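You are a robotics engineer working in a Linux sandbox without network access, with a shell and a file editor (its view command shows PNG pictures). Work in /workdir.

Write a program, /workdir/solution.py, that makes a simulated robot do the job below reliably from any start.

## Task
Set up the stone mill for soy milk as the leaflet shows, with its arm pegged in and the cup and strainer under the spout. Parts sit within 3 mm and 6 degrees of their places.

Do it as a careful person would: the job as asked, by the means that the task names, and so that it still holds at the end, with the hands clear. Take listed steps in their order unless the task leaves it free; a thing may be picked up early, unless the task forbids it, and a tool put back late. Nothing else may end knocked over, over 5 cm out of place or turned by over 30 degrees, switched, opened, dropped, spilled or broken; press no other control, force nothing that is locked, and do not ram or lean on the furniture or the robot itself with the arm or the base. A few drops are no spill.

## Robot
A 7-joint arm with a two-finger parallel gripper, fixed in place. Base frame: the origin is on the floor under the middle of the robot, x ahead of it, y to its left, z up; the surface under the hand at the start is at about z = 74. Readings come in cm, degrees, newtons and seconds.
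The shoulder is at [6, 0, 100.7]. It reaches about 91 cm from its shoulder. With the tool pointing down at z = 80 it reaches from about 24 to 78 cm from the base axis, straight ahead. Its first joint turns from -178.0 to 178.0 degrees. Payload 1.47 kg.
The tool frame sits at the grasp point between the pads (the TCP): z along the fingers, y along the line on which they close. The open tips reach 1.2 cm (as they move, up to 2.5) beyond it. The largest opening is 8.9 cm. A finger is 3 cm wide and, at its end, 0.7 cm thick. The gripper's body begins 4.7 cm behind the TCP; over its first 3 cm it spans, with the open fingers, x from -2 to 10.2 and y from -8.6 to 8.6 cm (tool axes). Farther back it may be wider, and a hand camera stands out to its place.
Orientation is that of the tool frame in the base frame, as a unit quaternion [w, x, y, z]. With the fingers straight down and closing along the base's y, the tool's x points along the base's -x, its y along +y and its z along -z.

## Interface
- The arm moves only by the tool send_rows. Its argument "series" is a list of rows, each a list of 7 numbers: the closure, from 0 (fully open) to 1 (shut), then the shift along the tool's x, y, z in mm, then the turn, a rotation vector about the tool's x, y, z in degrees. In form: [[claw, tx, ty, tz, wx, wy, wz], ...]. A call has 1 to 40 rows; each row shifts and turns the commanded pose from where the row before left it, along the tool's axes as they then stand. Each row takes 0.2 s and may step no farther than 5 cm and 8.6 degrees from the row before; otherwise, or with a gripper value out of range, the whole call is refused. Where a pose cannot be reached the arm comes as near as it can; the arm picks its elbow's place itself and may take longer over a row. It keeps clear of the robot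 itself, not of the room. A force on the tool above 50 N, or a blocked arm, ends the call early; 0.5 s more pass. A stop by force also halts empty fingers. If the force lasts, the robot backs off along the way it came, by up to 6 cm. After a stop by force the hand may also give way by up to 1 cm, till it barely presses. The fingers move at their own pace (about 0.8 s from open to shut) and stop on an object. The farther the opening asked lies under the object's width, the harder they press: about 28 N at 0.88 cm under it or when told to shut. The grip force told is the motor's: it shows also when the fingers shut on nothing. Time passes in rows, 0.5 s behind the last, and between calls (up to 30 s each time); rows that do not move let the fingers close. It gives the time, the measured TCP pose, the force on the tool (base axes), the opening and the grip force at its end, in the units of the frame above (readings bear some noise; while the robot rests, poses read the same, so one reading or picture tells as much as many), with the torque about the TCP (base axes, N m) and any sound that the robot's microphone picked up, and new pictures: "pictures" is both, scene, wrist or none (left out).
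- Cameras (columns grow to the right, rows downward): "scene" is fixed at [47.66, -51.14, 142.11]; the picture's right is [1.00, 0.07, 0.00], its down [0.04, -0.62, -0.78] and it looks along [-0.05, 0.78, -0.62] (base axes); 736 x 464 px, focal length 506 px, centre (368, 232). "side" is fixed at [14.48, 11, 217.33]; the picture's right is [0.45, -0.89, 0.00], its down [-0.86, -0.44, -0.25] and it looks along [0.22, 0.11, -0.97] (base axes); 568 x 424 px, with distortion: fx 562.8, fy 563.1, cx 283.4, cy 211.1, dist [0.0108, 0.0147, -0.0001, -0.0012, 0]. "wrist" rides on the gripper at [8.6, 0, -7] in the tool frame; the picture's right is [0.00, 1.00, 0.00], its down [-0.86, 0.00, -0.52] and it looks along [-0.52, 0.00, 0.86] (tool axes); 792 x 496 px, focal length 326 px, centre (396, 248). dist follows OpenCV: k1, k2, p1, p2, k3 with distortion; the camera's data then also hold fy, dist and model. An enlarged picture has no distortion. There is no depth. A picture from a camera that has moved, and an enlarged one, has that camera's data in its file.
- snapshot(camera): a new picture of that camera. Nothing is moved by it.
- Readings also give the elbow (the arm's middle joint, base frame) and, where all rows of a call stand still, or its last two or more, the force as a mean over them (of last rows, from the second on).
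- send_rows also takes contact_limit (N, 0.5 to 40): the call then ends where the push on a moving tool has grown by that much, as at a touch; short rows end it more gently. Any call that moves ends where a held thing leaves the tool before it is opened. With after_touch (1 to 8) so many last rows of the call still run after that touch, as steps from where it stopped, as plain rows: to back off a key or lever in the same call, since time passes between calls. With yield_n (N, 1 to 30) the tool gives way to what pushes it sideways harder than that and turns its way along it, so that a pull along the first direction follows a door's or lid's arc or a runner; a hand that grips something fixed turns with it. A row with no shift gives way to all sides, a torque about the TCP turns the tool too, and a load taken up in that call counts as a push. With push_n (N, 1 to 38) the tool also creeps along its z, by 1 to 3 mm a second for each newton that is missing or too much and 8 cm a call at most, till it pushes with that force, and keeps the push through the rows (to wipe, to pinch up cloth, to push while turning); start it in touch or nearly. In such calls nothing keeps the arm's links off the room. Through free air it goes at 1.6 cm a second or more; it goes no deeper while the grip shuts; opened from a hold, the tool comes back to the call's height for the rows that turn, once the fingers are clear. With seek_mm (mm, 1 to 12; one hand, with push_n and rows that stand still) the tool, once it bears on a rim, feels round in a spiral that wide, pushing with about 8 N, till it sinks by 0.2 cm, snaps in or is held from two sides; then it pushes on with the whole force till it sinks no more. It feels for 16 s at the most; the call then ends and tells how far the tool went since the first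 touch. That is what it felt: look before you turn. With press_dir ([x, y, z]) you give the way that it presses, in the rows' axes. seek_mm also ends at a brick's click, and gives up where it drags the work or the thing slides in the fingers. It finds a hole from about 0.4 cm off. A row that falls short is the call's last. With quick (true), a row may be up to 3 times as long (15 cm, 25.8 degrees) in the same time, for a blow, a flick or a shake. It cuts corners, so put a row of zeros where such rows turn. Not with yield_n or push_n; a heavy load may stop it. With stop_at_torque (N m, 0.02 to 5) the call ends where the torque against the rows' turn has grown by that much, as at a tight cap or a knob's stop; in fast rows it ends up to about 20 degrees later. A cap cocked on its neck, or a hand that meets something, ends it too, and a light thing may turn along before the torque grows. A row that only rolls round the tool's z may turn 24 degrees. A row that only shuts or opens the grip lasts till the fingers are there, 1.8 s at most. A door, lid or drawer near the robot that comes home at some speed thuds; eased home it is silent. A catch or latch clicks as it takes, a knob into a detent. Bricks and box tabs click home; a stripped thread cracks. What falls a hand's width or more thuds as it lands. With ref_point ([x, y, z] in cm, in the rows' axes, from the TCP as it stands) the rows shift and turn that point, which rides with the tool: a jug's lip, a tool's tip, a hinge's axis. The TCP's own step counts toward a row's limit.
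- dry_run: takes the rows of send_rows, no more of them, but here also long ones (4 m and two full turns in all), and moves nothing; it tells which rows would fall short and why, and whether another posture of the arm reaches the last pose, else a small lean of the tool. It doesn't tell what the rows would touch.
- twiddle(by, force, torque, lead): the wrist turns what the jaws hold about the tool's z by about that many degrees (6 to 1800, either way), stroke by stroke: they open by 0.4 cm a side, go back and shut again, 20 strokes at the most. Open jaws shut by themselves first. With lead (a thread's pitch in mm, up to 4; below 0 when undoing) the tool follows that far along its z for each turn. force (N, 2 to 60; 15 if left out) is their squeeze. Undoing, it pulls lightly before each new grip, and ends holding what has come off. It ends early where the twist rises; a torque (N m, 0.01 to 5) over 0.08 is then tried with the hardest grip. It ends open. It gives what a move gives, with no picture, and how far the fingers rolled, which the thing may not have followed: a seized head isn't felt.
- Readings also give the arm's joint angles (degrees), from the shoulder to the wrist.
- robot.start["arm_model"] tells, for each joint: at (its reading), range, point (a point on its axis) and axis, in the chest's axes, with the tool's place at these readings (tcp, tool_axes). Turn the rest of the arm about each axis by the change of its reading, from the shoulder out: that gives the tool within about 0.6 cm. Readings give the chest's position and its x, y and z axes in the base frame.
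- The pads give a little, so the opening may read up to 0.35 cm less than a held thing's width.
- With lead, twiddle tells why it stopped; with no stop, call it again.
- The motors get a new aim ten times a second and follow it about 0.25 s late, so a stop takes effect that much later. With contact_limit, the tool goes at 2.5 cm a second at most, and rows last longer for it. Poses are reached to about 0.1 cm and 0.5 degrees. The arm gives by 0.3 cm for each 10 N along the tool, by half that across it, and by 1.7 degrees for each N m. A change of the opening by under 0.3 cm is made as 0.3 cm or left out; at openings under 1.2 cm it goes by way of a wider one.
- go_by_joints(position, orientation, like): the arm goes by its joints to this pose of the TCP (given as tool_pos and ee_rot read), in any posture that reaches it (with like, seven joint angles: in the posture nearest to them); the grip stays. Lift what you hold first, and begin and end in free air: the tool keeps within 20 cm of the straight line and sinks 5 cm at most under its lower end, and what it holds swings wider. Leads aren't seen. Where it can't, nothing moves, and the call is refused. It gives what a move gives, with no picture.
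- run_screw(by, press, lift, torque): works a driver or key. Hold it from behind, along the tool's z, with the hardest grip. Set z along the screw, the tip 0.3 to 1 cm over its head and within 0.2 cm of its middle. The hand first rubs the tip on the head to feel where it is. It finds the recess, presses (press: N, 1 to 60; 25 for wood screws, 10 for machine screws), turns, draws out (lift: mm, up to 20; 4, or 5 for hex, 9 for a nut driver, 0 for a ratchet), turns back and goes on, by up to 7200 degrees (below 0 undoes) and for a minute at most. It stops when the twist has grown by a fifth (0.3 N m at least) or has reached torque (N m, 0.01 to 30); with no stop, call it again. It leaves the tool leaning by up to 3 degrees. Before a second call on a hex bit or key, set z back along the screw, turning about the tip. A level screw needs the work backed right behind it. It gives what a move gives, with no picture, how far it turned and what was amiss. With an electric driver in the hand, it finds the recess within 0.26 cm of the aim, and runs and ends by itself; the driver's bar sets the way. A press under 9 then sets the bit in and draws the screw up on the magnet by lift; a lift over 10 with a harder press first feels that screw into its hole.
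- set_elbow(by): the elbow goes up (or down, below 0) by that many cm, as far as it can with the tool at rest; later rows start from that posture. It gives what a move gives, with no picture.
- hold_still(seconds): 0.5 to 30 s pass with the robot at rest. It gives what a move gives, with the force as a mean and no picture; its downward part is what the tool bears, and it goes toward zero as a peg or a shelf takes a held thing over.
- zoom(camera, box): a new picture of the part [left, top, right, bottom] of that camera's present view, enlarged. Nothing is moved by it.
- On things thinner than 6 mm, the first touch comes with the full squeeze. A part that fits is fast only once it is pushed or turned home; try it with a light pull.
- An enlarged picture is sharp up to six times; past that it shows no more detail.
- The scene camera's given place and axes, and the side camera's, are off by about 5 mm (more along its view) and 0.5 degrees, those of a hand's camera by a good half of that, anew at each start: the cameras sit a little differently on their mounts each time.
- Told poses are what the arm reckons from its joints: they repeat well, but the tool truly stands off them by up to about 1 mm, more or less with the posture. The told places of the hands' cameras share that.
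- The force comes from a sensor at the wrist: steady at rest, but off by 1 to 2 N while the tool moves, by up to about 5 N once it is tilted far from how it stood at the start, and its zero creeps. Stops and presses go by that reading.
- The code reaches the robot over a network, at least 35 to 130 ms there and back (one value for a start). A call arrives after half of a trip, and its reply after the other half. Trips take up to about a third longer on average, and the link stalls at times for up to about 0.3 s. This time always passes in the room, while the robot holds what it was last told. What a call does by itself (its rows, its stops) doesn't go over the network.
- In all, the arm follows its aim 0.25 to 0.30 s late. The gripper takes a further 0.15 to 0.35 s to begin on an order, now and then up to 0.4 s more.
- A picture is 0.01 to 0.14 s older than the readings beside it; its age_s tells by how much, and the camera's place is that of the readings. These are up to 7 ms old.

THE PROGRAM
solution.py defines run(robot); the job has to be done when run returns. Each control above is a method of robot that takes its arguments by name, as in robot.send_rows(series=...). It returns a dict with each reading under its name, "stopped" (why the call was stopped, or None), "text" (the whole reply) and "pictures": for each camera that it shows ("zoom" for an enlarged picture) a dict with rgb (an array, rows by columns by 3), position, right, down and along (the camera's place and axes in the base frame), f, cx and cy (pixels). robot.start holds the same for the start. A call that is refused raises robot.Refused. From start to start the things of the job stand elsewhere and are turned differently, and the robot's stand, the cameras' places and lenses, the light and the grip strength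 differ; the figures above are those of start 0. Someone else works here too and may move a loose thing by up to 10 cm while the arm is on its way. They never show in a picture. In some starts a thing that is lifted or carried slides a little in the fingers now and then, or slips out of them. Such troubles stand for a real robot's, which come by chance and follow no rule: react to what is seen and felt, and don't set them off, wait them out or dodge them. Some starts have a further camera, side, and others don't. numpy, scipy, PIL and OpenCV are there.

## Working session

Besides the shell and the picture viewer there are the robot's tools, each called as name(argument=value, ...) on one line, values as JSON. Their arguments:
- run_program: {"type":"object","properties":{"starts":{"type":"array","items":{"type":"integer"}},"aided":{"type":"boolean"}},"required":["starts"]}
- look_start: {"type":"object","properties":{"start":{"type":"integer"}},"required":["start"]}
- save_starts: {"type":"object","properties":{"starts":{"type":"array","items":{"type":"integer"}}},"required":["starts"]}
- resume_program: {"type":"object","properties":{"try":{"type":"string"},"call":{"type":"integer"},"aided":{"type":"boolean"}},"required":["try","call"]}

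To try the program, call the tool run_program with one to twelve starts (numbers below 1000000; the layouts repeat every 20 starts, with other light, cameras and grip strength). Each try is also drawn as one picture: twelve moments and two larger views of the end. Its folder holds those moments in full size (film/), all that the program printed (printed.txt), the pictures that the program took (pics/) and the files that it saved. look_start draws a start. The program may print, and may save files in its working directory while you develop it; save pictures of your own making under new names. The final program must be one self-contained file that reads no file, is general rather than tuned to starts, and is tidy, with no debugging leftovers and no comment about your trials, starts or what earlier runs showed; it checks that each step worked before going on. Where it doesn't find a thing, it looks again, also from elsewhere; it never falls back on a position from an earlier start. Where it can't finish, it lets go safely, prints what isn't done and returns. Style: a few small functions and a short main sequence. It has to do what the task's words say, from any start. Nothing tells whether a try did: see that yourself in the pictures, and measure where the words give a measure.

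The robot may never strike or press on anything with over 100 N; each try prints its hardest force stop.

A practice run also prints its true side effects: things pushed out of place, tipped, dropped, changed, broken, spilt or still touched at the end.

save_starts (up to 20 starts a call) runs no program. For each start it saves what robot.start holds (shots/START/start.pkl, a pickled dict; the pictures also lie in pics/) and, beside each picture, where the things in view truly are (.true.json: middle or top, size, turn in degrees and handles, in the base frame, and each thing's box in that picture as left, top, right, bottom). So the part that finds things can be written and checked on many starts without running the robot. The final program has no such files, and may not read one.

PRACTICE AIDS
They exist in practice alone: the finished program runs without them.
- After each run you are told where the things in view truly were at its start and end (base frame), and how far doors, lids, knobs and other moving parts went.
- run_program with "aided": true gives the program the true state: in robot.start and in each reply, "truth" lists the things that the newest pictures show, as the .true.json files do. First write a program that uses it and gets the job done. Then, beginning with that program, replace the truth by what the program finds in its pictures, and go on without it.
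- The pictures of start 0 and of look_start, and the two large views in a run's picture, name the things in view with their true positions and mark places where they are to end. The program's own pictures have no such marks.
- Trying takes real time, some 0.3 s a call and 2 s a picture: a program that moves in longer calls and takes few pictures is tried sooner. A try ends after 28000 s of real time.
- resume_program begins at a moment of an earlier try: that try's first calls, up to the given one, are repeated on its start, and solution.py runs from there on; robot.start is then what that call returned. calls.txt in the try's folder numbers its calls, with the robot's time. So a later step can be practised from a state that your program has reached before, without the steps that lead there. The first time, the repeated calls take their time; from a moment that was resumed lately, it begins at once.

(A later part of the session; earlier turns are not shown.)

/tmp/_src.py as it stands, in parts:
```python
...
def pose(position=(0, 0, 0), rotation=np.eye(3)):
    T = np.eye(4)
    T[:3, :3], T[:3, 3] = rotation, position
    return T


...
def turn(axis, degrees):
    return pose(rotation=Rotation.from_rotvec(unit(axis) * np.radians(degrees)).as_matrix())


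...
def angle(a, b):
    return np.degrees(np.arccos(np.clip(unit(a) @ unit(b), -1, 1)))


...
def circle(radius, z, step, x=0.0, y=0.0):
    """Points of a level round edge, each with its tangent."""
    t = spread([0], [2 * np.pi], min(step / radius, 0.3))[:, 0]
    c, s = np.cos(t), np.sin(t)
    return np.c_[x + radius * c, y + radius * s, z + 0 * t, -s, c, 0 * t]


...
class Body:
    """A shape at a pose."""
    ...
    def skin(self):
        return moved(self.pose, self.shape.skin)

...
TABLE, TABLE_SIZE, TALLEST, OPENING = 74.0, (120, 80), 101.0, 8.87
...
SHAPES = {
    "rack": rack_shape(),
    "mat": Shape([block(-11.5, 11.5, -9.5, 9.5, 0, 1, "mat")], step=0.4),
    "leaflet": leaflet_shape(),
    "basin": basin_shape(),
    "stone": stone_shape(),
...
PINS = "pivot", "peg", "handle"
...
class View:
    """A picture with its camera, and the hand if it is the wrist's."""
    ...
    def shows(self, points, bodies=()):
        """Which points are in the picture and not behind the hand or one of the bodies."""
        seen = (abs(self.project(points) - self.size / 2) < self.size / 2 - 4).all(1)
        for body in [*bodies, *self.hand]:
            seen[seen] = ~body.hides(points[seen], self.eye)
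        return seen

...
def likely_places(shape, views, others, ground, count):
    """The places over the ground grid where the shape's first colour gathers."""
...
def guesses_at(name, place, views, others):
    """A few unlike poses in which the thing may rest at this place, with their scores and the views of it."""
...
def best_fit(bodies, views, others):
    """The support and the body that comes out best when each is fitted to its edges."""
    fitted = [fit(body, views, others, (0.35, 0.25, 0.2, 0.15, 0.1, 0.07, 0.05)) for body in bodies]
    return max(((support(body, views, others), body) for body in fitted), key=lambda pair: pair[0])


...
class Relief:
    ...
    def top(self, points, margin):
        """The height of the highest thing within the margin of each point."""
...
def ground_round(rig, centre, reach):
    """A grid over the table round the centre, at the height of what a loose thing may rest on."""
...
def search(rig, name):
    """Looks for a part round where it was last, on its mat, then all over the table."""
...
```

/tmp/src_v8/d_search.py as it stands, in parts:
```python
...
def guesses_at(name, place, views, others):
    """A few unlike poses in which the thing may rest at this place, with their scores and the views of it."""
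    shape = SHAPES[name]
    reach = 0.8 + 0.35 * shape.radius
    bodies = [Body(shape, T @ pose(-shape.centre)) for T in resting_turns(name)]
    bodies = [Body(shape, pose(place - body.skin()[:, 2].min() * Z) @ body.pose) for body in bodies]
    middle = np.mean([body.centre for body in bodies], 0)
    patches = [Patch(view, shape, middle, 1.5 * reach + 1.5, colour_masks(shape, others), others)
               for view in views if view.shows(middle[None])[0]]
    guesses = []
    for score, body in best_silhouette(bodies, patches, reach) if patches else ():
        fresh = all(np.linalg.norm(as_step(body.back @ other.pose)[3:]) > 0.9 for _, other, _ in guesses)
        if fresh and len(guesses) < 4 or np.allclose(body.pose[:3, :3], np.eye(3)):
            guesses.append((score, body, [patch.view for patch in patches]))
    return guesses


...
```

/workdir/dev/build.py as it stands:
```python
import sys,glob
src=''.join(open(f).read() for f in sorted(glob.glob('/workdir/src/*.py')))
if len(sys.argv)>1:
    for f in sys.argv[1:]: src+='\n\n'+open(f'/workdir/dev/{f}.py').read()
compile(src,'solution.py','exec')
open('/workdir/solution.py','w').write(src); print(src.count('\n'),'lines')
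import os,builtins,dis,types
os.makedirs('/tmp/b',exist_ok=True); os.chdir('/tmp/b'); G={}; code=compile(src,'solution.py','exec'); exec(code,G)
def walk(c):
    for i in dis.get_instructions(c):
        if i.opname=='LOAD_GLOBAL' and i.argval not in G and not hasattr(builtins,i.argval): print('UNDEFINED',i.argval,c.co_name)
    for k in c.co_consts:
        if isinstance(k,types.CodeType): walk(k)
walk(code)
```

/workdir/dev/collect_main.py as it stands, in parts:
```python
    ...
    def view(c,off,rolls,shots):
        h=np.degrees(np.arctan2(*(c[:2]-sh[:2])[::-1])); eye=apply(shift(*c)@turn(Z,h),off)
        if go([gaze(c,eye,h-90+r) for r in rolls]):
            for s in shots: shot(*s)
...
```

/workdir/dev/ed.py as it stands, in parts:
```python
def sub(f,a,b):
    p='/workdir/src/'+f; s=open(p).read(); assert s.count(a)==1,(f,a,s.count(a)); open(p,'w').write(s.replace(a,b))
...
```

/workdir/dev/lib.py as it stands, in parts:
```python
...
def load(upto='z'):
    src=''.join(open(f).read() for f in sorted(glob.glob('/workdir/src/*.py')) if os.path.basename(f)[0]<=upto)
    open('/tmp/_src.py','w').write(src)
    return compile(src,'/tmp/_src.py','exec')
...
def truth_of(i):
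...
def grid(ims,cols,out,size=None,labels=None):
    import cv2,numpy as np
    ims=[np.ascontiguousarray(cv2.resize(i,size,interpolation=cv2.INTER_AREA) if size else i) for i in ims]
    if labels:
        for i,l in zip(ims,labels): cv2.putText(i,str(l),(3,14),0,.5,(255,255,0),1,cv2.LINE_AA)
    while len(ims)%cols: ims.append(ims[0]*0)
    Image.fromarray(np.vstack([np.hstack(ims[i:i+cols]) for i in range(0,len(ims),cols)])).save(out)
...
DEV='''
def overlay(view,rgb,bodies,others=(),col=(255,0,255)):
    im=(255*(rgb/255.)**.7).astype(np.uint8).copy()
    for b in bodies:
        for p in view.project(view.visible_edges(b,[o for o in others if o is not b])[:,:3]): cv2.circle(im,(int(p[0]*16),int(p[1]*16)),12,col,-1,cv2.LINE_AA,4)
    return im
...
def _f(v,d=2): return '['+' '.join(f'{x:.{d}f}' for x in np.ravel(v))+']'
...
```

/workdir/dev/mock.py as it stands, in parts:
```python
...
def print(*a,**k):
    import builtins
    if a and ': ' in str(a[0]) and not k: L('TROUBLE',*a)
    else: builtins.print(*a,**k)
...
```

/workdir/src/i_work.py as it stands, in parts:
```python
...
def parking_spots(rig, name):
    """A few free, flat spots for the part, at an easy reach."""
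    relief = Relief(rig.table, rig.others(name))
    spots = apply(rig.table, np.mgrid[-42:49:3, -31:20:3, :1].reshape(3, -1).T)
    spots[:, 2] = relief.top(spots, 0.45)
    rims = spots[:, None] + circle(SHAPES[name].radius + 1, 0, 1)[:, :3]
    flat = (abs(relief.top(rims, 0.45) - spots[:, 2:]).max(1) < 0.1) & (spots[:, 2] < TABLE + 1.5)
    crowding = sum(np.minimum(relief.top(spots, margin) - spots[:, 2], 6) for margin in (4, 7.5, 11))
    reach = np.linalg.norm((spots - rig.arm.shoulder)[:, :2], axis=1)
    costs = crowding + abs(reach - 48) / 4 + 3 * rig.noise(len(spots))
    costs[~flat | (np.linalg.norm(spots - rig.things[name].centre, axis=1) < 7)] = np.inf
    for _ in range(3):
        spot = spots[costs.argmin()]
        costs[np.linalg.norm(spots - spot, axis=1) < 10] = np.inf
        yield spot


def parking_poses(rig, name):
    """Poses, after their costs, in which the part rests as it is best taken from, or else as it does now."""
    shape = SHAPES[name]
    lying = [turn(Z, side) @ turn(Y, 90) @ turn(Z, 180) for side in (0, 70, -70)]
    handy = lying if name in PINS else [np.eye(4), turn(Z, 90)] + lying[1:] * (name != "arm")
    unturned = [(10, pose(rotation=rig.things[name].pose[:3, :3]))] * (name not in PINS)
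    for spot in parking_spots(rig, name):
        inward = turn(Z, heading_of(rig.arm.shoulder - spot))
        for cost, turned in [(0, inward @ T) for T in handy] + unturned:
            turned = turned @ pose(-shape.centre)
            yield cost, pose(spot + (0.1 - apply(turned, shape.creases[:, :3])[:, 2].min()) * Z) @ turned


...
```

```bash
cd /workdir; cat > /tmp/st.py <<'E'
import re,glob,sys,numpy as np
exec(open('/workdir/dev/lib.py').read())
rows=[]
for d in sorted(glob.glob('/workdir/runs/02[0-9]_start*')):
    try: L=open(d+'/log.txt').read().split('\n')
    except: continue
    s=int(d.split('start')[1]); T=truth_of(s%20)
    for l in L:
        if '=====' in l: break
        m=re.search(r'find (\w+) ([\d.]+) \[(.*?)\]',l)
        if m and m[1]!='basin' and m[1] in T:
            p=np.array(m[3].split(),float); e=np.linalg.norm(p-T[m[1]]['centre'])
            rows.append((e,d[14:],m[1],float(m[2]),p,T[m[1]]['centre']))
print(len(rows))
for r in sorted(rows,key=lambda r:-r[0])[:25]: print('%.1f'%r[0],*r[1:])
E
python3 /tmp/st.py; ls runs/026_start787/pics | head -30; cat dev/trace.py
```

```text
416
12.7 024_start696 spout 1.45 [66.4 20.1 76.2] [60.1, 9.1, 76.2]
12.6 024_start696 spout 1.41 [66.3 20.1 76.2] [60.1, 9.1, 76.2]
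4.5 026_start787 handle 1.64 [ 8.1 73.2 74.3] [10.2, 71.0, 77.6]
2.8 020_start313 cup 1.24 [78.7 16.  75.4] [76.6, 16.4, 77.2]
0.8 023_start655 arm 1.01 [52.8 48.4 74.2] [52.4, 48.0, 74.7]
0.6 025_start712 cup 1.1 [66.3 19.2 76.8] [65.9, 18.9, 77.2]
0.6 020_start301 arm 1.12 [38.3 27.7 75.3] [38.7, 27.5, 75.7]
0.5 020_start202 cup 1.27 [75.2 10.9 77.7] [75.1, 10.4, 77.6]
0.4 025_start704 cup 1.32 [ 52.5 -32.4  77.6] [52.7, -32.0, 77.6]
0.4 025_start719 pivot 1.43 [15.  66.5 76.1] [14.7, 66.4, 76.4]
0.4 020_start49 handle 1.52 [22.5 61.3 78.4] [22.8, 61.1, 78.6]
0.4 025_start719 peg 1.69 [20.8 63.6 74.7] [20.5, 63.8, 74.6]
0.4 026_start721 peg 1.64 [30.5  8.2 76.2] [30.8, 8.0, 76.2]
0.3 021_start239 cup 1.32 [60.9 -1.5 77.8] [61.1, -1.7, 77.6]
0.3 026_start119 cup 1.29 [61.  -1.8 77.9] [61.1, -1.7, 77.6]
0.3 020_start305 cup 1.33 [ 51.3 -49.4  77.5] [51.4, -49.7, 77.6]
0.3 025_start717 arm 1.18 [21.3 66.7 76.5] [21.2, 66.8, 76.2]
0.3 021_start222 handle 1.96 [32.1 61.9 75.4] [31.8, 61.8, 75.4]
0.3 020_start301 hopper 1.27 [ 52.1 -33.7  76.4] [52.4, -33.7, 76.3]
0.3 025_start706 peg 1.56 [23.8 51.3 76.2] [23.5, 51.2, 76.2]
0.3 025_start717 cup 1.23 [82.1 17.8 77.3] [82.1, 17.5, 77.2]
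0.3 026_start809 pivot 1.58 [ 8.3 53.6 75.1] [8.3, 53.6, 75.4]
0.3 026_start47 peg 1.67 [28.1 67.4 76.4] [27.9, 67.3, 76.2]
0.3 026_start809 cup 1.35 [73.4 13.2 77.7] [73.2, 13.4, 77.6]
0.3 025_start719 cup 1.28 [60.9 -1.9 77.7] [61.1, -1.7, 77.6]
000_scene.json
000_scene.png
000_side.json
000_side.png
000_wrist.json
000_wrist.png
004_zoom.json
004_zoom.png
007_zoom.json
007_zoom.png
009_zoom.json
009_zoom.png
017_zoom.json
017_zoom.png
019_zoom.json
019_zoom.png
024_zoom.json
024_zoom.png
026_zoom.json
026_zoom.png
030_zoom.json
030_zoom.png
033_zoom.json
033_zoom.png
037_zoom.json
037_zoom.png
044_zoom.json
044_zoom.png
049_zoom.json
049_zoom.png
# ---- dev tracing (not part of the final program)
import time as _t, pickle as _p, traceback as _tb
_cap=[1300]; _log=open('log.txt','w'); _t0=_t.time(); _R=[None]; _n=[0]; _depth=[0]; _last=[None]
def L(*a):
    print(f'{_t.time()-_t0:5.0f} c{_n[0]}'+' '*_depth[0],*a,file=_log,flush=True)
def _f(v,d=2): return '['+' '.join(f'{x:.{d}f}' for x in np.ravel(v))+']'
def _st(T): s=as_step(T); return _f(s[:3]*10,1)+'mm'+_f(np.degrees(s[3:]),1)
_SH={'stone mill basin':'basin','brass pivot':'pivot','top millstone':'stone','mill arm':'arm','locking peg':'peg','mill handle':'handle','bean hopper':'hopper','soy milk cup':'cup','pulp strainer':'strainer','bamboo spout':'spout'}
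_truth={}
class _Robot:
    def __init__(s,r): s.r=r; s.start=r.start; s.Refused=r.Refused; _truth.update({_SH.get(t['name'],t['name']):t for t in r.start.get('truth') or ()})
    def __getattr__(s,k):
        def call(**kw):
            _n[0]+=1
            if _n[0]>_cap[0]: raise RuntimeError('dev cap on calls')
            try: out=getattr(s.r,k)(**kw)
            except s.r.Refused as e: _n[0]-=1; L('REFUSED',k,str(e)[:200]); raise
            for t in out.get('truth') or ():
                n=_SH.get(t['name'],t['name']); o=_truth.get(n); _truth[n]=t
                if o and n in SHAPES and n!=_R[0].held_name and (np.linalg.norm(np.subtract(o['centre'],t['centre']))>.35 or abs(o['tilt']-t['tilt'])>4): L('TRUTH MOVED',n,o['centre'],o['tilt'],'->',t['centre'],t['tilt'])
            if out.get('stopped') or 'seek_mm' in kw or any(w in out.get('text','') for w in('sound','heard','click','thud')): L('!',k,*[a for a in kw if a not in('series','like','position','orientation','press_dir')],'|',*[l[:75]+' |' for l in out['text'].split('\n') if not any(l.startswith(x) for x in('clock','tool_pos','ee_rot','joint','elbow','chest','wrist_t','grip_'))])
            return out
        return call
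_View=View.__init__
def _vi(s,picture,*a,**k):
    _View(s,picture,*a,**k); s.rgb=picture['rgb']; s.pic=picture; s.call=_n[0]
View.__init__=_vi
def _save(tag,views,body,others):
    for k,v in enumerate(views):
        im=(255*(v.rgb/255.)**.7).astype(np.uint8).copy()
        for p in v.project(v.visible_edges(body,others)[:,:3]): cv2.circle(im,(int(p[0]*16),int(p[1]*16)),20,(255,0,255),-1,cv2.LINE_AA,4)
        cv2.imwrite(f'o{v.call:03d}_{tag}.jpg',im[...,::-1])
def _name(b): return [k for k,v in SHAPES.items() if v is b.shape][0]
def _wrap(name,after=None,show=lambda a:[x for x in a if isinstance(x,str)]):
    f=globals()[name]
    def g(*a,**k):
        L(name,*show(a)); _depth[0]+=1
        try: r=f(*a,**k)
        finally: _depth[0]-=1
        if after: after(r,*a)
        return r
    globals()[name]=g
_bo=borne_out
def borne_out(body,views,others):
    r=_bo(body,views,others); n=_name(body); t=_truth.get(n)
    L('seen',n,r,f'col {presence(body,views,others):.2f} edge {edge_support(body,views,others,power=0):.2f}',_f(body.centre),f'tilt {angle(body.pose[:3,2],Z):.1f} yaw {heading_of(body.pose[:3,0]):.1f}',(f"| truth{_f(t['centre'],1)} {t['tilt']} {t['yaw']}" if t else ''))
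    _save(n,views,body,others)
    _p.dump(dict(name=n,pose=body.pose,views=[(dict(v.pic,rgb=cv2.imencode('.png',v.rgb)[1]),v.hand[0].shape.width) for v in views],mounting=_R[0].mounting,white=_R[0].white,others=[(_name(b),b.pose) for b in others]),open(f'v{_n[0]:03d}_{n}.pkl','wb'))
    return r
_hs=hand_shape
def hand_shape(w): s=_hs(w); s.width=w; return s
_find=find
def find(name,*a):
    r=_find(name,*a); L('find',name,f'{r[0]:.2f}',_f(r[1].centre,1) if r[1] else None); return r
_pl=plan
def plan(rig,name,*sites):
    r=_pl(rig,name,*sites); L('plan',name,len(sites),f'{r[0]:.2f}',*((f'g {r[1].cost:.2f} w {r[1].width} gap {r[1].gap} tilt {angle((r[2][0]@r[1].tool)[:3,2],-Z):.0f} beta {angle(r[1].tool[:3,2],-Z):.0f} at',_f(r[1].tool[:3,3])) if r[1] else ())); return r
Trouble.__init__=lambda s,m:L('TROUBLE',m)
_gl=Rig.glide
def _glide(s,target,pace=1.5,**o):
    r=_gl(s,target,pace,**o)
    if pace<.55 or not r: L('glide',r,'miss',_f((s.tool()-target)[:3,3]*10,1),_f(np.degrees(as_step(s.tool()@inverse(target))[3:]),1),'F',_f(s.reading['wrist_force'],1))
    return r
Rig.glide=_glide
_gr=Rig.grip
def _grip(s,w): _gr(s,w); L('grip',round(w,2),'->',s.reading['grip_width'],s.reading['grip_force'],'F',_f(s.reading['wrist_force'],1))
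Rig.grip=_grip
_mh=measure_held
def measure_held(rig):
    a=rig.held; _mh(rig); d=rig.held.pose@a.back; L('held moved',_f((rig.held.centre-a.centre)*10,1),_f(np.degrees(as_step(d)[3:]),1),'w',rig.reading['grip_width'])
_ms=refit_bearer
def refit_bearer(rig,name,v):
    a=seat_of(rig,name); r=_ms(rig,name,v); L('seat moved',_st(inverse(a)@seat_of(rig,name))); return r
_sw=Rig.swing
def _swing(s,q):
    a=s.posture()
    try: r=_sw(s,q)
    except s.robot.Refused: L('  from',_f(np.degrees(a),0),'to',_f(np.degrees(q),0)); raise
    if abs(s.posture()-q).max()>.2: L('swing off: from',_f(np.degrees(a),0),'asked',_f(np.degrees(q),0),'got',_f(np.degrees(s.posture()),0),'HELD' if s.held else '')
    return r
Rig.swing=_swing
_is=is_seated
def is_seated(rig,name):
    r=_is(rig,name); g=misfit(rig,name)
    if g[0]<3: L('seated',name,r,_f(g),f'swivel {swivel_of(rig):.2f}' if name in('arm','handle') else '',_f(apply(inverse(seat_of(rig,name)),rig.things[name].centre)-SHAPES[name].centre))
    return r
_mo=mount
_seen=set()
def mount(rig,name):
    if name in _seen: return _mo(rig,name)
    _seen.add(name); _p.dump(dict(call=_n[0],mounted=rig.mounted,claw=rig.claw,bias=rig.bias,mounting=rig.mounting,white=rig.white,table=rig.table,things={k:b.pose for k,b in rig.things.items()},lens={k:v for k,v in rig.robot.start['pictures']['wrist'].items()},start={k:rig.robot.start[k] for k in('arm_model','chest position','chest axes')}),open(f'state_{name}.pkl','wb'))
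    L('=====',name); return _mo(rig,name)
for _k in('take_hold','adjust','square_up','insert','park','set_down','make_room','drag','slide_in','probe_in','search','survey_parts','survey_mill','recover'): _wrap(_k)
_wrap('survey_room',lambda r,rig:L('mounting',_st(rig.mounting),'basin',_f(rig.things['basin'].pose[:3,3])))
_Ri=Rig.__init__
def _ri(s,r): _Ri(s,r); _R[0]=s
Rig.__init__=_ri
_run=run
def run(robot):
    try: _run(_Robot(robot))
    except Exception: L(_tb.format_exc()); print(_tb.format_exc()[-600:])
    import resource; L('end',_R[0].reading['clock'],'cpu',round(_t.process_time()),'MB',resource.getrusage(0).ru_maxrss//1000)

def _resume(robot,path,names,dropped=0):
    st=_p.load(open(path,'rb')); robot=_Robot(robot); robot.start=dict(robot.start,**st['start'],pictures={'wrist':st['lens']}); _n[0]=st['call']
    rig=Rig(robot); rig.reading=robot.hold_still(seconds=.5)
    for k in('claw','bias','mounting','white','table','mounted'): setattr(rig,k,st[k])
    rig.things={k:Body(SHAPES[k],T) for k,T in st['things'].items()}
    if dropped:
        n=names[0]; _n[0]=dropped; rig.claw=1.; rig.held_name=rig.dropped=n; del rig.things[n]
        rig.held=Body(SHAPES[n],inverse(rig.tool())@pose(rig.tool()[:3,3]-SHAPES[n].centre-2*Z)); rig.unload()
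    try:
        global missing
        _m=missing; missing=lambda rig:[n for n in _m(rig) if n in names or list(SEATS).index(n)<list(SEATS).index(names[0])]
        assemble(rig)
        if names[-1]=='spout': survey_mill(rig); L(rig.mounted)
        stand_clear(rig)
    except Exception: L(_tb.format_exc()); print(_tb.format_exc()[-600:])
```

```bash
cd /workdir; ls runs/026_start787/pics | sed -n 26,40p; python3 dev/mont.py /tmp/m.png 2 1 runs/026_start787/pics/044_zoom.png runs/026_start787/pics/049_zoom.png; sed -n 36,52p runs/026_start787/calls.txt | cut -c1-200; cat src/b_models.py
```

```text
037_zoom.png
044_zoom.json
044_zoom.png
049_zoom.json
049_zoom.png
057_zoom.json
057_zoom.png
061_zoom.json
061_zoom.png
065_zoom.json
065_zoom.png
070_zoom.json
070_zoom.png
083_zoom.json
083_zoom.png
36 62.9 s hold_still
37 63.0 s zoom
38 95.0 s go_by_joints
39 97.1 s go_by_joints
40 98.2 s hold_still
41 98.2 s zoom
42 100.3 s go_by_joints
43 102.6 s go_by_joints
44 104.2 s go_by_joints
45 105.7 s go_by_joints
46 106.8 s hold_still
47 106.8 s zoom
48 138.2 s go_by_joints
49 139.2 s hold_still
50 139.2 s zoom
51 141.3 s go_by_joints
52 142.8 s go_by_joints


# ---------------------------------------------------------------- the things of the job

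TABLE, TABLE_SIZE, TALLEST, OPENING = 74.0, (120, 80), 101.0, 8.87
ON_EDGE = turn(X, 90)
MOUNT = shift(8.6, 0, -7) @ turn(Y, -31.2) @ turn(Z, 90)

# Log of red and of blue over green, against the table top: the two means, their spreads and their correlation.
COLOURS = {
    "table": (0, 0, 0.014, 0.021, -0.17),
    "mat": (-0.228, -0.006, 0.022, 0.022, 0.5),
    "rosewood": (0.169, -0.015, 0.043, 0.05, -0.76),
    "granite": (-0.019, 0.07, 0.012, 0.018, -0.17),
    "slate": (-0.07, 0.15, 0.016, 0.022, 0.16),
    "red": (0.361, -0.149, 0.076, 0.053, -0.53),
    "beech": (0.157, -0.191, 0.045, 0.06, -0.7),
    "china": (-0.055, 0.089, 0.033, 0.033, 0.66),
    "bamboo": (0.103, -0.26, 0.036, 0.092, -0.6),
    "mesh": (0.012, 0.071, 0.065, 0.043, -0.8),
    "orange": (0.456, -0.312, 0.108, 0.137, -0.85),
    "brass": (0.157, -0.771, 0.074, 0.152, -0.6),
}


def basin_shape():
    bowl = [(0, 7.7), (8.1, 7.7), (8.5, 8.1), (8.5, 9), (4.7, 9), (4.7, 11.7), (4.6, 11.8), (0.73, 11.8),
            (0.65, 11.72), (0.65, 10.3), (0, 10.3)]
    rim = [(7.4, 9), (8.5, 9), (8.5, 10.3), (8.3, 10.5), (7.6, 10.5), (7.4, 10.3)]
    ring = [(2.6, 1.6), (3.3, 1.6), (3.3, 2.3), (2.8, 2.3)]
    posts = [block(a, b, side * 1.4, side * 2.14, 9, 10.43, "granite")
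             for a, b in ((7.21, 8.54), (9.56, 10.39)) for side in (1, -1)]
    return Shape([Lathe(bowl, "granite"), Lathe(rim, "granite", gap=1.4), Lathe(ring, "rosewood", shift(13.8)),
                  block(7.21, 10.39, -2.14, 2.14, 7.7, 9, "granite"), *posts,
                  block(-8.72, 17.42, -6.97, 6.97, 0, 1.6, "rosewood")], step=0.4)


def stone_shape():
    outline = [(0, 0), (4.5, 0), (4.7, 0.2), (4.7, 3.4), (4.5, 3.6), (2.6, 3.6), (2.6, 5), (2.43, 5.19),
               (2.05, 5.19), (1.9, 5), (1.9, 3.6), (0, 3.6)]
    mouth = [line((4.6, y, 1.39), (4.6, y, 2.78), 0.1) for y in (-0.955, 0.955)]
    for z in 1.39, 2.78:
        rim = circle(4.7, z, 0.1)
        mouth.append(rim[rim[:, 0] > 4.6])
    holes = [circle(0.36, 3.6, 0.08, 3.75), circle(0.445, 3.6, 0.1, -1.4)]
    return Shape([Lathe(outline, "slate")], mouth + holes)


def arm_shape():
    half = [(0, 0.7), (0.3, 0.9), (6, 0.9), (7, 1.3), (9, 1.3), (9.6, 0.7)]
    holes = [circle(r, z, 0.1, x) for x, r in ((1.9, 0.39), (8.2, 0.55)) for z in (-0.655, 0.655)]
    return Shape([Prism([(x, -y) for x, y in half] + half[::-1], -0.655, 0.655, "beech")], holes, 0.15)


def spout_shape():
    wall = [(-2.75, 0), (3.43, 0), (3.43, 1.04), (2.24, 2.45), (-2.75, 2.45)]
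    walls = [Prism(wall, low, low + 0.38, "bamboo", ON_EDGE) for low in (-1.29, 0.91)]
    lugs = [block(-0.39, 0.39, side * 1.29, side * 2.04, 0, 1.7, "bamboo") for side in (1, -1)]
    return Shape(walls + lugs + [block(-2.75, 3.43, -0.91, 0.91, 0, 0.35, "bamboo")], step=0.15)


def rack_shape():
    """The mat that carries three ring holders and two ribs."""
    rings = [Lathe([(hole, 1), (outer, 1), (outer, top), (hole, top)], "mat", shift(x, y))
             for x, y, outer, hole, top in ((-8.57, -5.46, 1.25, 0.65, 2), (5.94, -6.17, 1.2, 0.55, 2.05),
                                            (-8.86, 5.05, 1, 0.35, 2.4))]
    ribs = [block(-4.52, -2.52, y - 0.3, y + 0.3, 1, 1.8, "mat") for y in (-0.5, 4.5)]
    return Shape([block(-11.5, 11.5, -9.5, 9.5, 0, 1, "mat"), *rings, *ribs], step=0.4)


def leaflet_shape():
    plate = [(0, 0), (0.4, 0), (15.6, 26.3), (15.25, 26.5)]
    return Shape([Prism(plate, -21, 21, "granite", turn(Z, 90) @ ON_EDGE)], step=1)


def tip_reach(width):
    """How far the finger tips stand beyond the TCP."""
    return np.sqrt(5.5 ** 2 - (width / 2 - 0.9) ** 2) - 2.99


@lru_cache(None)
def hand_shape(width):
    half, tip = width / 2, tip_reach(width)
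    link = [(1.3, -7.6), (1.3, -10), (5.2, -10), (half + 4.3, tip - 8.4), (half + 4.3, tip - 6.2),
            (half + 1.3, tip - 3.6), (half + 0.2, tip - 4), (half + 0.2, tip - 5)]
    body = [(-3.9, -18), (3.9, -18), (3.9, -11), (2.3, -4.7), (-2.3, -4.7), (-3.9, -11)]
    solids = [Prism(body, -5.2, 5.2, frame=ON_EDGE), block(-5.7, -3.3, -1.7, 1.7, -12.2, -8.2)]
    for side in 1, -1:
        solids += [block(-1.6, 1.6, side * half, side * (half + 0.7), tip - 4, tip),
                   block(-0.75, 0.75, side * (half + 0.7), side * (half + 1.2), tip - 4, tip - 0.8),
                   Prism(link, -1.4, 1.4, frame=turn(Z, 90 * side) @ ON_EDGE)]
    return Shape(solids, step=0.8)


@lru_cache(None)
def hand_points(width):
    """Points on the ends of the fingers, and on the rest of the hand with its camera."""
    shape = hand_shape(width)
    fine = np.vstack([moved(solid.frame, solid.creases(0.35)) for solid, _ in shape.solids])[:, :3]
    camera = np.vstack([block(8.1, 10.5, -1.2, 1.2, -9.6, -7).creases(1.2), line((3.6, 0, -12), (9, 0, -8.4), 1)])
    coarse = np.vstack([shape.creases, shape.skin[::3], camera])[:, :3]
    ends = tip_reach(width) - 3.5
    return np.vstack([fine[fine[:, 2] > ends], coarse[coarse[:, 2] > ends]]), coarse[coarse[:, 2] <= ends]


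def turned_shape(outline, colour, step, marks=()):
    return Shape([Lathe(outline, colour)], marks, step)


SHAPES = {
    "rack": rack_shape(),
    "mat": Shape([block(-11.5, 11.5, -9.5, 9.5, 0, 1, "mat")], step=0.4),
    "leaflet": leaflet_shape(),
    "basin": basin_shape(),
    "stone": stone_shape(),
    "arm": arm_shape(),
    "spout": spout_shape(),
    "pivot": turned_shape([(0, 0), (0.45, 0), (0.6, 0.15), (0.6, 2.65), (0.45, 2.8), (0, 2.8)], "brass", 0.1),
    "peg": turned_shape([(0, 0), (0.16, 0), (0.3, 0.3), (0.3, 2), (0.62, 2), (0.62, 4.3), (0.45, 4.5), (0, 4.5)],
                        "bamboo", 0.1),
    "handle": turned_shape([(0, 0), (0.33, 0), (0.49, 0.18), (0.49, 1.3), (0.92, 1.3), (1.1, 4.2), (1.1, 6.6),
                            (0.9, 7.1), (0.5, 7.295), (0, 7.3)], "red", 0.12),
    "hopper": turned_shape([(1.4, 0), (1.6, 0), (1.83, 0.18), (1.83, 1.9), (2.9, 3.67), (2.9, 4.93), (2.54, 4.93),
                            (2.54, 3.9), (2.43, 3.53), (1.5, 2.05), (1.4, 1.7)], "beech", 0.2),
    "cup": turned_shape([(0, 0), (2.35, 0), (2.49, 0.15), (2.9, 5.1), (2.82, 5.2), (2.67, 5.2), (2.2, 0.4), (0, 0.4)],
                        "china", 0.2, [circle(2.83, 4.19, 0.2), circle(2.86, 4.58, 0.2)]),
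    "strainer": Shape([Lathe([(2.1, 1.72), (2.47, 1.75), (2.9, 2.2), (2.9, 3.4), (2.55, 3.4)], "orange"),
                       Lathe([(0, 0), (1.95, 0), (2.34, 1.75), (2.1, 1.72), (1.85, 0.18), (0, 0.18)], "mesh")],
                      step=0.2),
}

PEG_HOLE = Shape([Lathe([(0, 3.59), (0.36, 3.59), (0.36, 3.6), (0, 3.6)], frame=shift(3.75))], step=0.08)

# In the leaflet's order: what each part sits on, its pose there, how deep it goes in, how far it may be let fall.
Seat = namedtuple("Seat", "on pose depth fall")
SEATS = {
    "pivot": Seat("basin", shift(z=10.25), 1.55, 0.7),
    "stone": Seat("basin", shift(z=11.8) @ turn(Z, -90), 1.3, 0),
    "arm": Seat("stone", shift(1.85, 0, 2.085), 2.85, 0),
    "peg": Seat("stone", shift(3.75, 0, 1.6), 2, 0.5),
    "handle": Seat("arm", shift(8.2, 0, -0.645), 1.3, 0),
    "hopper": Seat("stone", shift(z=3.55), 1.55, 0),
    "cup": Seat("basin", shift(13.8, 0, 1.6), 0.7, 0),
    "strainer": Seat("cup", shift(z=2.98), 2.2, 0),
    "spout": Seat("basin", shift(9.05, 0, 9.1), 1.33, 0.3),
}
HOMES = {"rack": ("pivot", "stone", "arm", "peg", "handle"), "mat": ("hopper", "cup", "strainer", "spout")}
COVERS = {"pivot": "stone", "stone": "arm", "cup": "strainer"}
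PINS = "pivot", "peg", "handle"
ROUND = *PINS, "hopper", "cup", "strainer"
SPINS = np.array([turn(Z, degrees) for degrees in range(0, 360, 15)])
SYMMETRIES = dict.fromkeys(SEATS, SPINS) | {
    "pivot": np.vstack([SPINS, SPINS @ shift(z=2.8) @ turn(X, 180)]),
    "arm": np.array([np.eye(4), turn(X, 180)]), "stone": SPINS[:1], "spout": SPINS[:1]}
```

View /tmp/m.png

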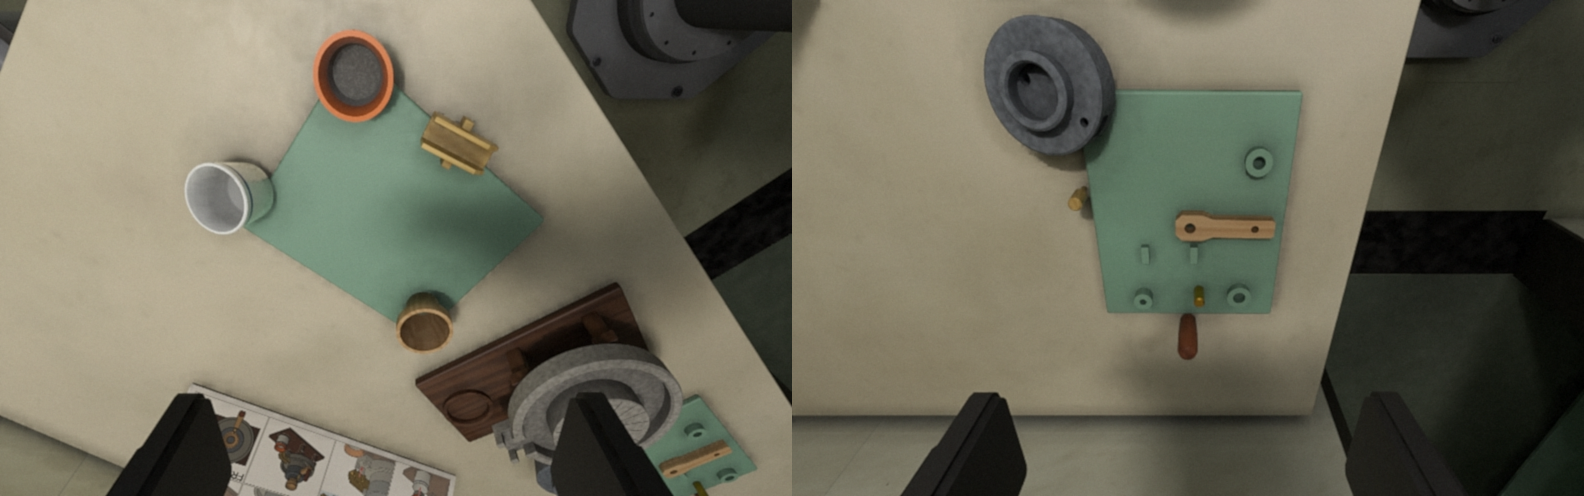

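```bash
cd /workdir; cat runs/026_start787/pics/049_zoom.json; cat > /tmp/t.py <<'E'
exec(open('/workdir/dev/lib.py').read()); exec(load('z')); exec(DEV)
R='/workdir/runs/026_start787/'
st=pickle.load(open(R+'state_pivot.pkl','rb'))
def vw(n):
    j=json.load(open(R+f'pics/{n:03d}_zoom.json')); j['rgb']=np.array(Image.open(R+f'pics/{n:03d}_zoom.png').convert('RGB'))
    v=View(j,st['mounting'],8.87,st['white']); v.rgb=j['rgb']; return v
V=[vw(49),vw(57)]
things={k:Body(SHAPES[k],T) for k,T in st['things'].items()}
class rig: pass
rig.table=st['table']; rig.things=things; rig.mounted=set()
others=[b for k,b in things.items() if k not in('handle','peg','pivot')]
g=ground_round(rig,things['rack'].centre,28)
pl=likely_places(SHAPES['handle'],V,others,g,6); print(pl)
for p in pl:
    for s,b,sh in guesses_at('handle',p,V,others):
        f=best_fit([b],sh,others); print(_f(p),'%.2f'%s,_f(b.centre),len(sh),'%.2f'%f[0],_f(f[1].centre),'tilt %.0f'%angle(f[1].pose[:3,2],Z),'low %.1f'%f[1].skin()[:,2].min())
grid([overlay(v,v.rgb,[things['handle']]) for v in V],2,'/tmp/m.png')
E
python3 /tmp/t.py
```

```text
{"position": [30.7, 50.34, 113.57], "right": [-0.7082, -0.706, 0.0015], "down": [-0.5692, 0.5722, 0.5905], "along": [-0.4178, 0.4173, -0.807], "f": 409.9, "cx": 398.4, "cy": 311.5, "age_s": 0.094}[array([10.15608712, 71.24763757, 74.        ]), array([28.95608712, 44.04763757, 74.        ]), array([32.15608712, 47.24763757, 74.        ]), array([46.55608712, 48.84763757, 75.59836578]), array([46.55608712, 48.44763757, 84.42798615]), array([ 5.75608712, 75.64763757, 74.        ])]
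[10.16 71.25 74.00] 0.68 [10.16 71.25 77.55] 2 1.60 [10.13 71.08 77.60] tilt 1 low 74.1
[10.16 71.25 74.00] 0.62 [10.16 71.25 78.25] 2 1.38 [10.21 71.12 78.90] tilt 178 low 75.1
[10.16 71.25 74.00] 0.21 [8.97 72.44 75.60] 2 0.85 [8.91 72.39 75.60] tilt 93 low 74.3
[10.16 71.25 74.00] 0.18 [8.37 73.03 75.60] 2 0.73 [7.92 73.12 75.26] tilt 82 low 74.0
[28.96 44.05 74.00] 0.07 [31.04 43.16 75.60] 1 0.66 [31.24 43.54 75.32] tilt 90 low 74.2
[28.96 44.05 74.00] 0.07 [31.04 43.16 75.60] 1 0.65 [30.78 43.28 75.24] tilt 94 low 73.9
[28.96 44.05 74.00] 0.05 [28.66 41.97 77.55] 1 0.51 [28.67 41.76 77.66] tilt 2 low 74.1
[28.96 44.05 74.00] 0.05 [28.96 41.97 78.25] 1 0.47 [29.17 41.77 78.55] tilt 179 low 74.8
[32.16 47.25 74.00] 0.05 [34.24 45.17 75.10] 1 0.52 [34.23 45.09 74.96] tilt 93 low 73.7
[32.16 47.25 74.00] 0.04 [34.24 45.17 75.10] 1 0.61 [33.99 45.05 75.31] tilt 88 low 74.2
[32.16 47.25 74.00] 0.02 [33.64 45.17 77.55] 1 0.45 [33.51 45.57 77.35] tilt 3 low 73.8
[32.16 47.25 74.00] 0.02 [34.24 45.17 77.75] 1 0.44 [34.29 45.15 77.69] tilt 179 low 73.9
[46.56 48.85 75.60] 0.04 [48.64 50.93 76.70] 1 0.44 [48.67 50.84 76.60] tilt 94 low 75.3
[46.56 48.85 75.60] 0.04 [48.64 47.06 79.85] 1 0.23 [48.54 46.70 79.85] tilt 179 low 76.1
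[46.56 48.85 75.60] 0.04 [44.77 50.93 76.70] 1 0.37 [44.55 51.04 76.35] tilt 91 low 75.2
[46.56 48.85 75.60] 0.03 [48.34 46.77 79.15] 1 0.21 [48.07 46.83 78.87] tilt 2 low 75.3
[46.56 48.45 84.43] 0.06 [48.64 47.85 86.03] 1 0.08 [48.64 47.85 86.03] tilt 90 low 84.9
[46.56 48.45 84.43] 0.06 [48.64 46.96 85.53] 1 0.06 [48.64 46.96 85.53] tilt 90 low 84.4
[46.56 48.45 84.43] 0.02 [48.34 46.96 88.18] 1 0.23 [47.66 47.09 87.65] tilt 173 low 83.9
[46.56 48.45 84.43] 0.02 [48.64 46.37 86.03] 1 0.03 [48.64 46.37 86.03] tilt 90 low 84.9
[46.56 48.45 84.43] 0.02 [48.34 48.15 87.98] 1 0.04 [47.86 48.15 87.39] tilt 1 low 83.8
[5.76 75.65 74.00] 0.65 [7.84 73.57 75.10] 1 1.49 [7.84 73.57 75.21] tilt 86 low 74.1
[5.76 75.65 74.00] 0.63 [7.84 73.57 74.60] 1 1.64 [8.14 73.20 74.33] tilt 92 low 73.1
[5.76 75.65 74.00] 0.32 [7.84 73.57 77.25] 1 1.07 [8.31 72.97 77.36] tilt 170 low 73.6
[5.76 75.65 74.00] 0.11 [7.84 73.57 77.05] 1 0.80 [8.14 73.07 76.81] tilt 6 low 73.3
```

View /tmp/m.png

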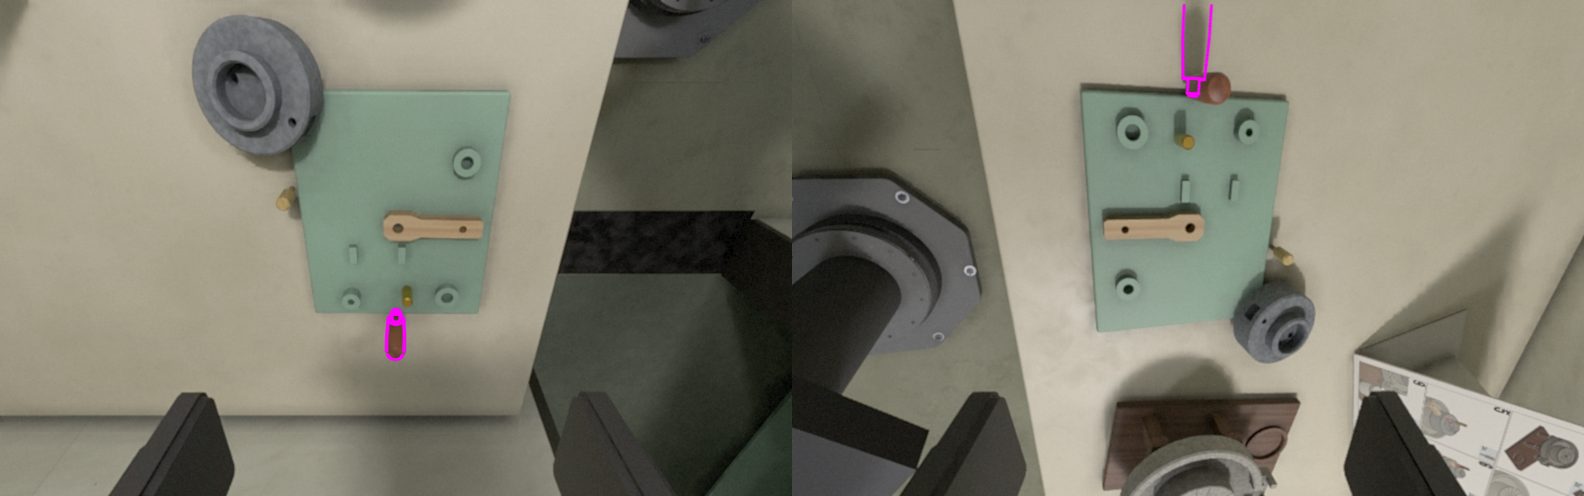

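```bash
cd /workdir; cp -r src /tmp/src_v9; cat > /tmp/e.py <<'E'
exec(open('/workdir/dev/ed.py').read())
sub('d_search.py',"""            guesses.append((score, body, [patch.view for patch in patches]))
""","""            guesses.append((score, body, [view for view in views if view.shows(np.array([middle, body.centre])).any()]))
""")
sub('i_work.py',"""    rims = spots[:, None] + circle(SHAPES[name].radius + 1, 0, 1)[:, :3]
    flat = (abs(relief.top(rims, 0.45) - spots[:, 2:]).max(1) < 0.1) & (spots[:, 2] < TABLE + 1.5)
""","""    disc = np.vstack([circle(radius, 0, 1)[:, :3] for radius in np.arange(SHAPES[name].radius + 1, 0.5, -1)])
    flat = (abs(relief.top(spots[:, None] + disc, 0.45) - spots[:, 2:]).max(1) < 0.1) & (spots[:, 2] < TABLE + 1.5)
""")
E
python3 /tmp/e.py; awk 'length>120' src/*.py; python3 /tmp/t.py | tail -4; cat dev/rest.py; time python3 dev/rest.py spout 1 2
```

```text
[5.76 75.65 74.00] 0.65 [7.84 73.57 75.10] 2 0.80 [7.59 73.56 74.94] tilt 86 low 73.9
[5.76 75.65 74.00] 0.63 [7.84 73.57 74.60] 2 0.83 [7.79 73.56 73.76] tilt 92 low 72.6
[5.76 75.65 74.00] 0.32 [7.84 73.57 77.25] 2 0.44 [7.88 73.46 77.06] tilt 177 low 73.3
[5.76 75.65 74.00] 0.11 [7.84 73.57 77.05] 2 0.35 [7.93 73.49 76.21] tilt 5 low 72.6
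# mock of righting a fallen part: python3 dev/rest.py [-v] name seeds...
src=open('/workdir/dev/mix.py').read().split("for i in map(int,args):")[0]
exec(src)
from scipy.spatial import ConvexHull
def mass_centre(shape):
    g=np.random.default_rng(0).uniform(-1,1,(200000,3))*shape.radius+shape.centre
    return g[shape.distance(g)<0].mean(0)
def stable(name):
    sh=SHAPES[name]; P=sh.creases[:,:3]; c=mass_centre(sh); H=ConvexHull(P); out=[]
    D=unit(np.random.default_rng(0).normal(size=(400,3))); cnt=Counter(); rep={}
    h=lambda d:((P-c)@d.T).max(0)
    for d in D:
        for s in np.geomspace(.12,.001,40):
            n=unit(d+s*np.vstack([np.zeros(3),unit(np.random.normal(size=(24,3)))])); d=n[h(n).argmin()]
        k=(round(angle(d,-Z)/6)*6,) if name in ROUND+('stone',) else tuple(np.round(d*4)/4+0)
        cnt[k]+=1; rep[k]=d
    return [(n/400,rep[k]) for k,n in cnt.most_common() if n>14]
if __name__=='__main__':
  name=[a for a in sys.argv[1:] if a in SEATS][0]
  for share,d in stable(name):
    print(name,f'{share:.2f}',_f(d),f'tilt {angle(d,-Z):.0f}')
    for i in map(int,args):
        R=np.random.default_rng(i); rig=world(i%20); LOG.clear()
        for n in SEATS:
            if n==name: break
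            rig.things[n]=Body(SHAPES[n],seat_of(rig,n)); rig.mounted.add(n)
        rel=Relief(rig.table,rig.others(name)); sh=SHAPES[name]
        while True:
            p=apply(rig.table,(R.uniform(-40,40),R.uniform(-32,5),0)); T=turn(Z,R.uniform(0,360))@align(d,-Z)@pose(-sh.centre)
            z=rel.top(p[None],.45)[0]; p[2]=z; T=pose(p-apply(T,sh.creases[:,:3])[:,2].min()*Z)@T
            if z<75.1 and np.ptp(rel.top(Body(sh,T).skin()[:,:3],.45))<.1 and 30<np.linalg.norm((p-rig.arm.shoulder)[:2])<68: break
        rig.things[name]=Body(sh,T); ok=True; t0=time.process_time()
        missing=lambda rig:[] if name in rig.mounted else [name]
        try: assemble(rig)
        except Trouble: ok=False
        odd=[l[8:] if 'TROUBLE' in l else l[:12] for l in LOG if l[:4] in('TROU','PARK','SHOR')]
        print('   ',i,'ok' if ok else 'FAILED',f'{time.process_time()-t0:.0f}s',len(odd),odd[:5],flush=True)
spout 0.22 [-0.00 -0.00 -1.00] tilt 0
    1 ok 4s 0 []
    2 ok 3s 0 []
spout 0.16 [-0.00 0.00 1.00] tilt 180
    1 ok 20s 2 ['PARKED spout', 'PARKED spout']
    2 ok 19s 2 ['PARKED spout', 'PARKED spout']
spout 0.07 [-0.00 -1.00 0.00] tilt 90
    1 ok 54s 2 ['PARKED spout', 'PARKED spout']
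    2 ok 36s 1 ['PARKED spout']
spout 0.06 [-1.00 -0.00 0.00] tilt 90
    1 ok 3s 0 []
    2 ok 3s 0 []
spout 0.06 [0.00 1.00 0.00] tilt 90
    1 ok 60s 2 ['PARKED spout', 'PARKED spout']
    2 ok 28s 1 ['PARKED spout']
spout 0.06 [0.24 0.97 0.00] tilt 90
    1 ok 52s 3 ['drag True', 'PARKED spout', 'PARKED spout']
    2 ok 53s 3 ['PARKED spout', 'PARKED spout', 'PARKED spout']
spout 0.04 [0.01 -0.72 0.70] tilt 134
    1 ok 33s 2 ['PARKED spout', 'PARKED spout']
    2 ok 73s 5 ['PARKED spout', 'PARKED spout', 'PARKED spout', 'PARKED spout', 'PARKED spout']
spout 0.04 [0.24 -0.97 0.00] tilt 90
    1 ok 46s 2 ['PARKED spout', 'PARKED spout']
    2 ok 32s 1 ['PARKED spout']
real	8m40.977s
user	8m38.819s
sys	0m1.730s
```

```bash
cd /workdir; cat > /tmp/e.py <<'E'
exec(open('/workdir/dev/ed.py').read())
sub('i_work.py',"""    lying = [turn(Z, side) @ turn(Y, 90) @ turn(Z, 180) for side in (0, 70, -70)]
    handy = lying if name in PINS else [np.eye(4), turn(Z, 90)] + lying[1:] * (name != "arm")
""","""    lying = [turn(Z, side) @ turn(Y, 90) @ turn(Z, 180) for side in (0, 70, -70, 115, -115)]
    handy = lying[:3] if name in PINS else [np.eye(4), turn(Z, 90)] + lying[1:] * (name != "arm")
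""")
E
python3 /tmp/e.py; (python3 dev/rest.py spout 1 > /tmp/r1.txt & python3 dev/rest.py spout 2 > /tmp/r2.txt; wait); paste /tmp/r1.txt /tmp/r2.txt | cut -c1-220
```

```text
spout 0.23 [-0.00 0.00 -1.00] tilt 0	spout 0.22 [-0.00 -0.00 -1.00] tilt 0
    1 ok 5s 0 []	    2 ok 5s 0 []
spout 0.17 [-0.00 -0.00 1.00] tilt 180	spout 0.18 [-0.00 -0.00 1.00] tilt 180
    1 ok 27s 2 ['PARKED spout', 'PARKED spout']	    2 ok 9s 1 ['PARKED spout']
spout 0.07 [0.00 1.00 -0.00] tilt 90	spout 0.07 [-0.00 1.00 -0.00] tilt 90
    1 ok 86s 2 ['PARKED spout', 'PARKED spout']	    2 ok 38s 1 ['PARKED spout']
spout 0.06 [-0.00 -1.00 0.00] tilt 90	spout 0.06 [0.00 -1.00 -0.00] tilt 90
    1 ok 71s 2 ['PARKED spout', 'PARKED spout']	    2 ok 51s 1 ['PARKED spout']
spout 0.06 [-1.00 -0.00 0.00] tilt 90	spout 0.06 [-1.00 0.00 0.00] tilt 90
    1 ok 4s 0 []	    2 ok 3s 0 []
spout 0.05 [0.24 0.97 0.00] tilt 90	spout 0.05 [0.24 0.97 0.00] tilt 90
    1 ok 57s 3 ['drag True', 'PARKED spout', 'PARKED spout']	    2 ok 66s 3 ['PARKED spout', 'PARKED spout', 'PARKED spout']
spout 0.05 [0.00 -0.71 0.71] tilt 135	spout 0.04 [-0.00 -0.70 0.72] tilt 136
    1 ok 52s 2 ['PARKED spout', 'PARKED spout']	    2 ok 148s 7 ['PARKED spout', 'PARKED spout', 'PARKED spout', 'PARKED spout', 'PARKED spout']
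spout 0.04 [0.24 -0.97 0.00] tilt 90	
    1 ok 53s 2 ['PARKED spout', 'PARKED spout']	
spout 0.04 [0.00 0.71 0.71] tilt 135	
    1 ok 53s 2 ['PARKED spout', 'PARKED spout']	
```

```bash
cd /workdir; python3 dev/build.py trace; df -h /workdir | tail -1
```

```text
2008 lines
/dev/vda        252G   16G   66G  19% /
```

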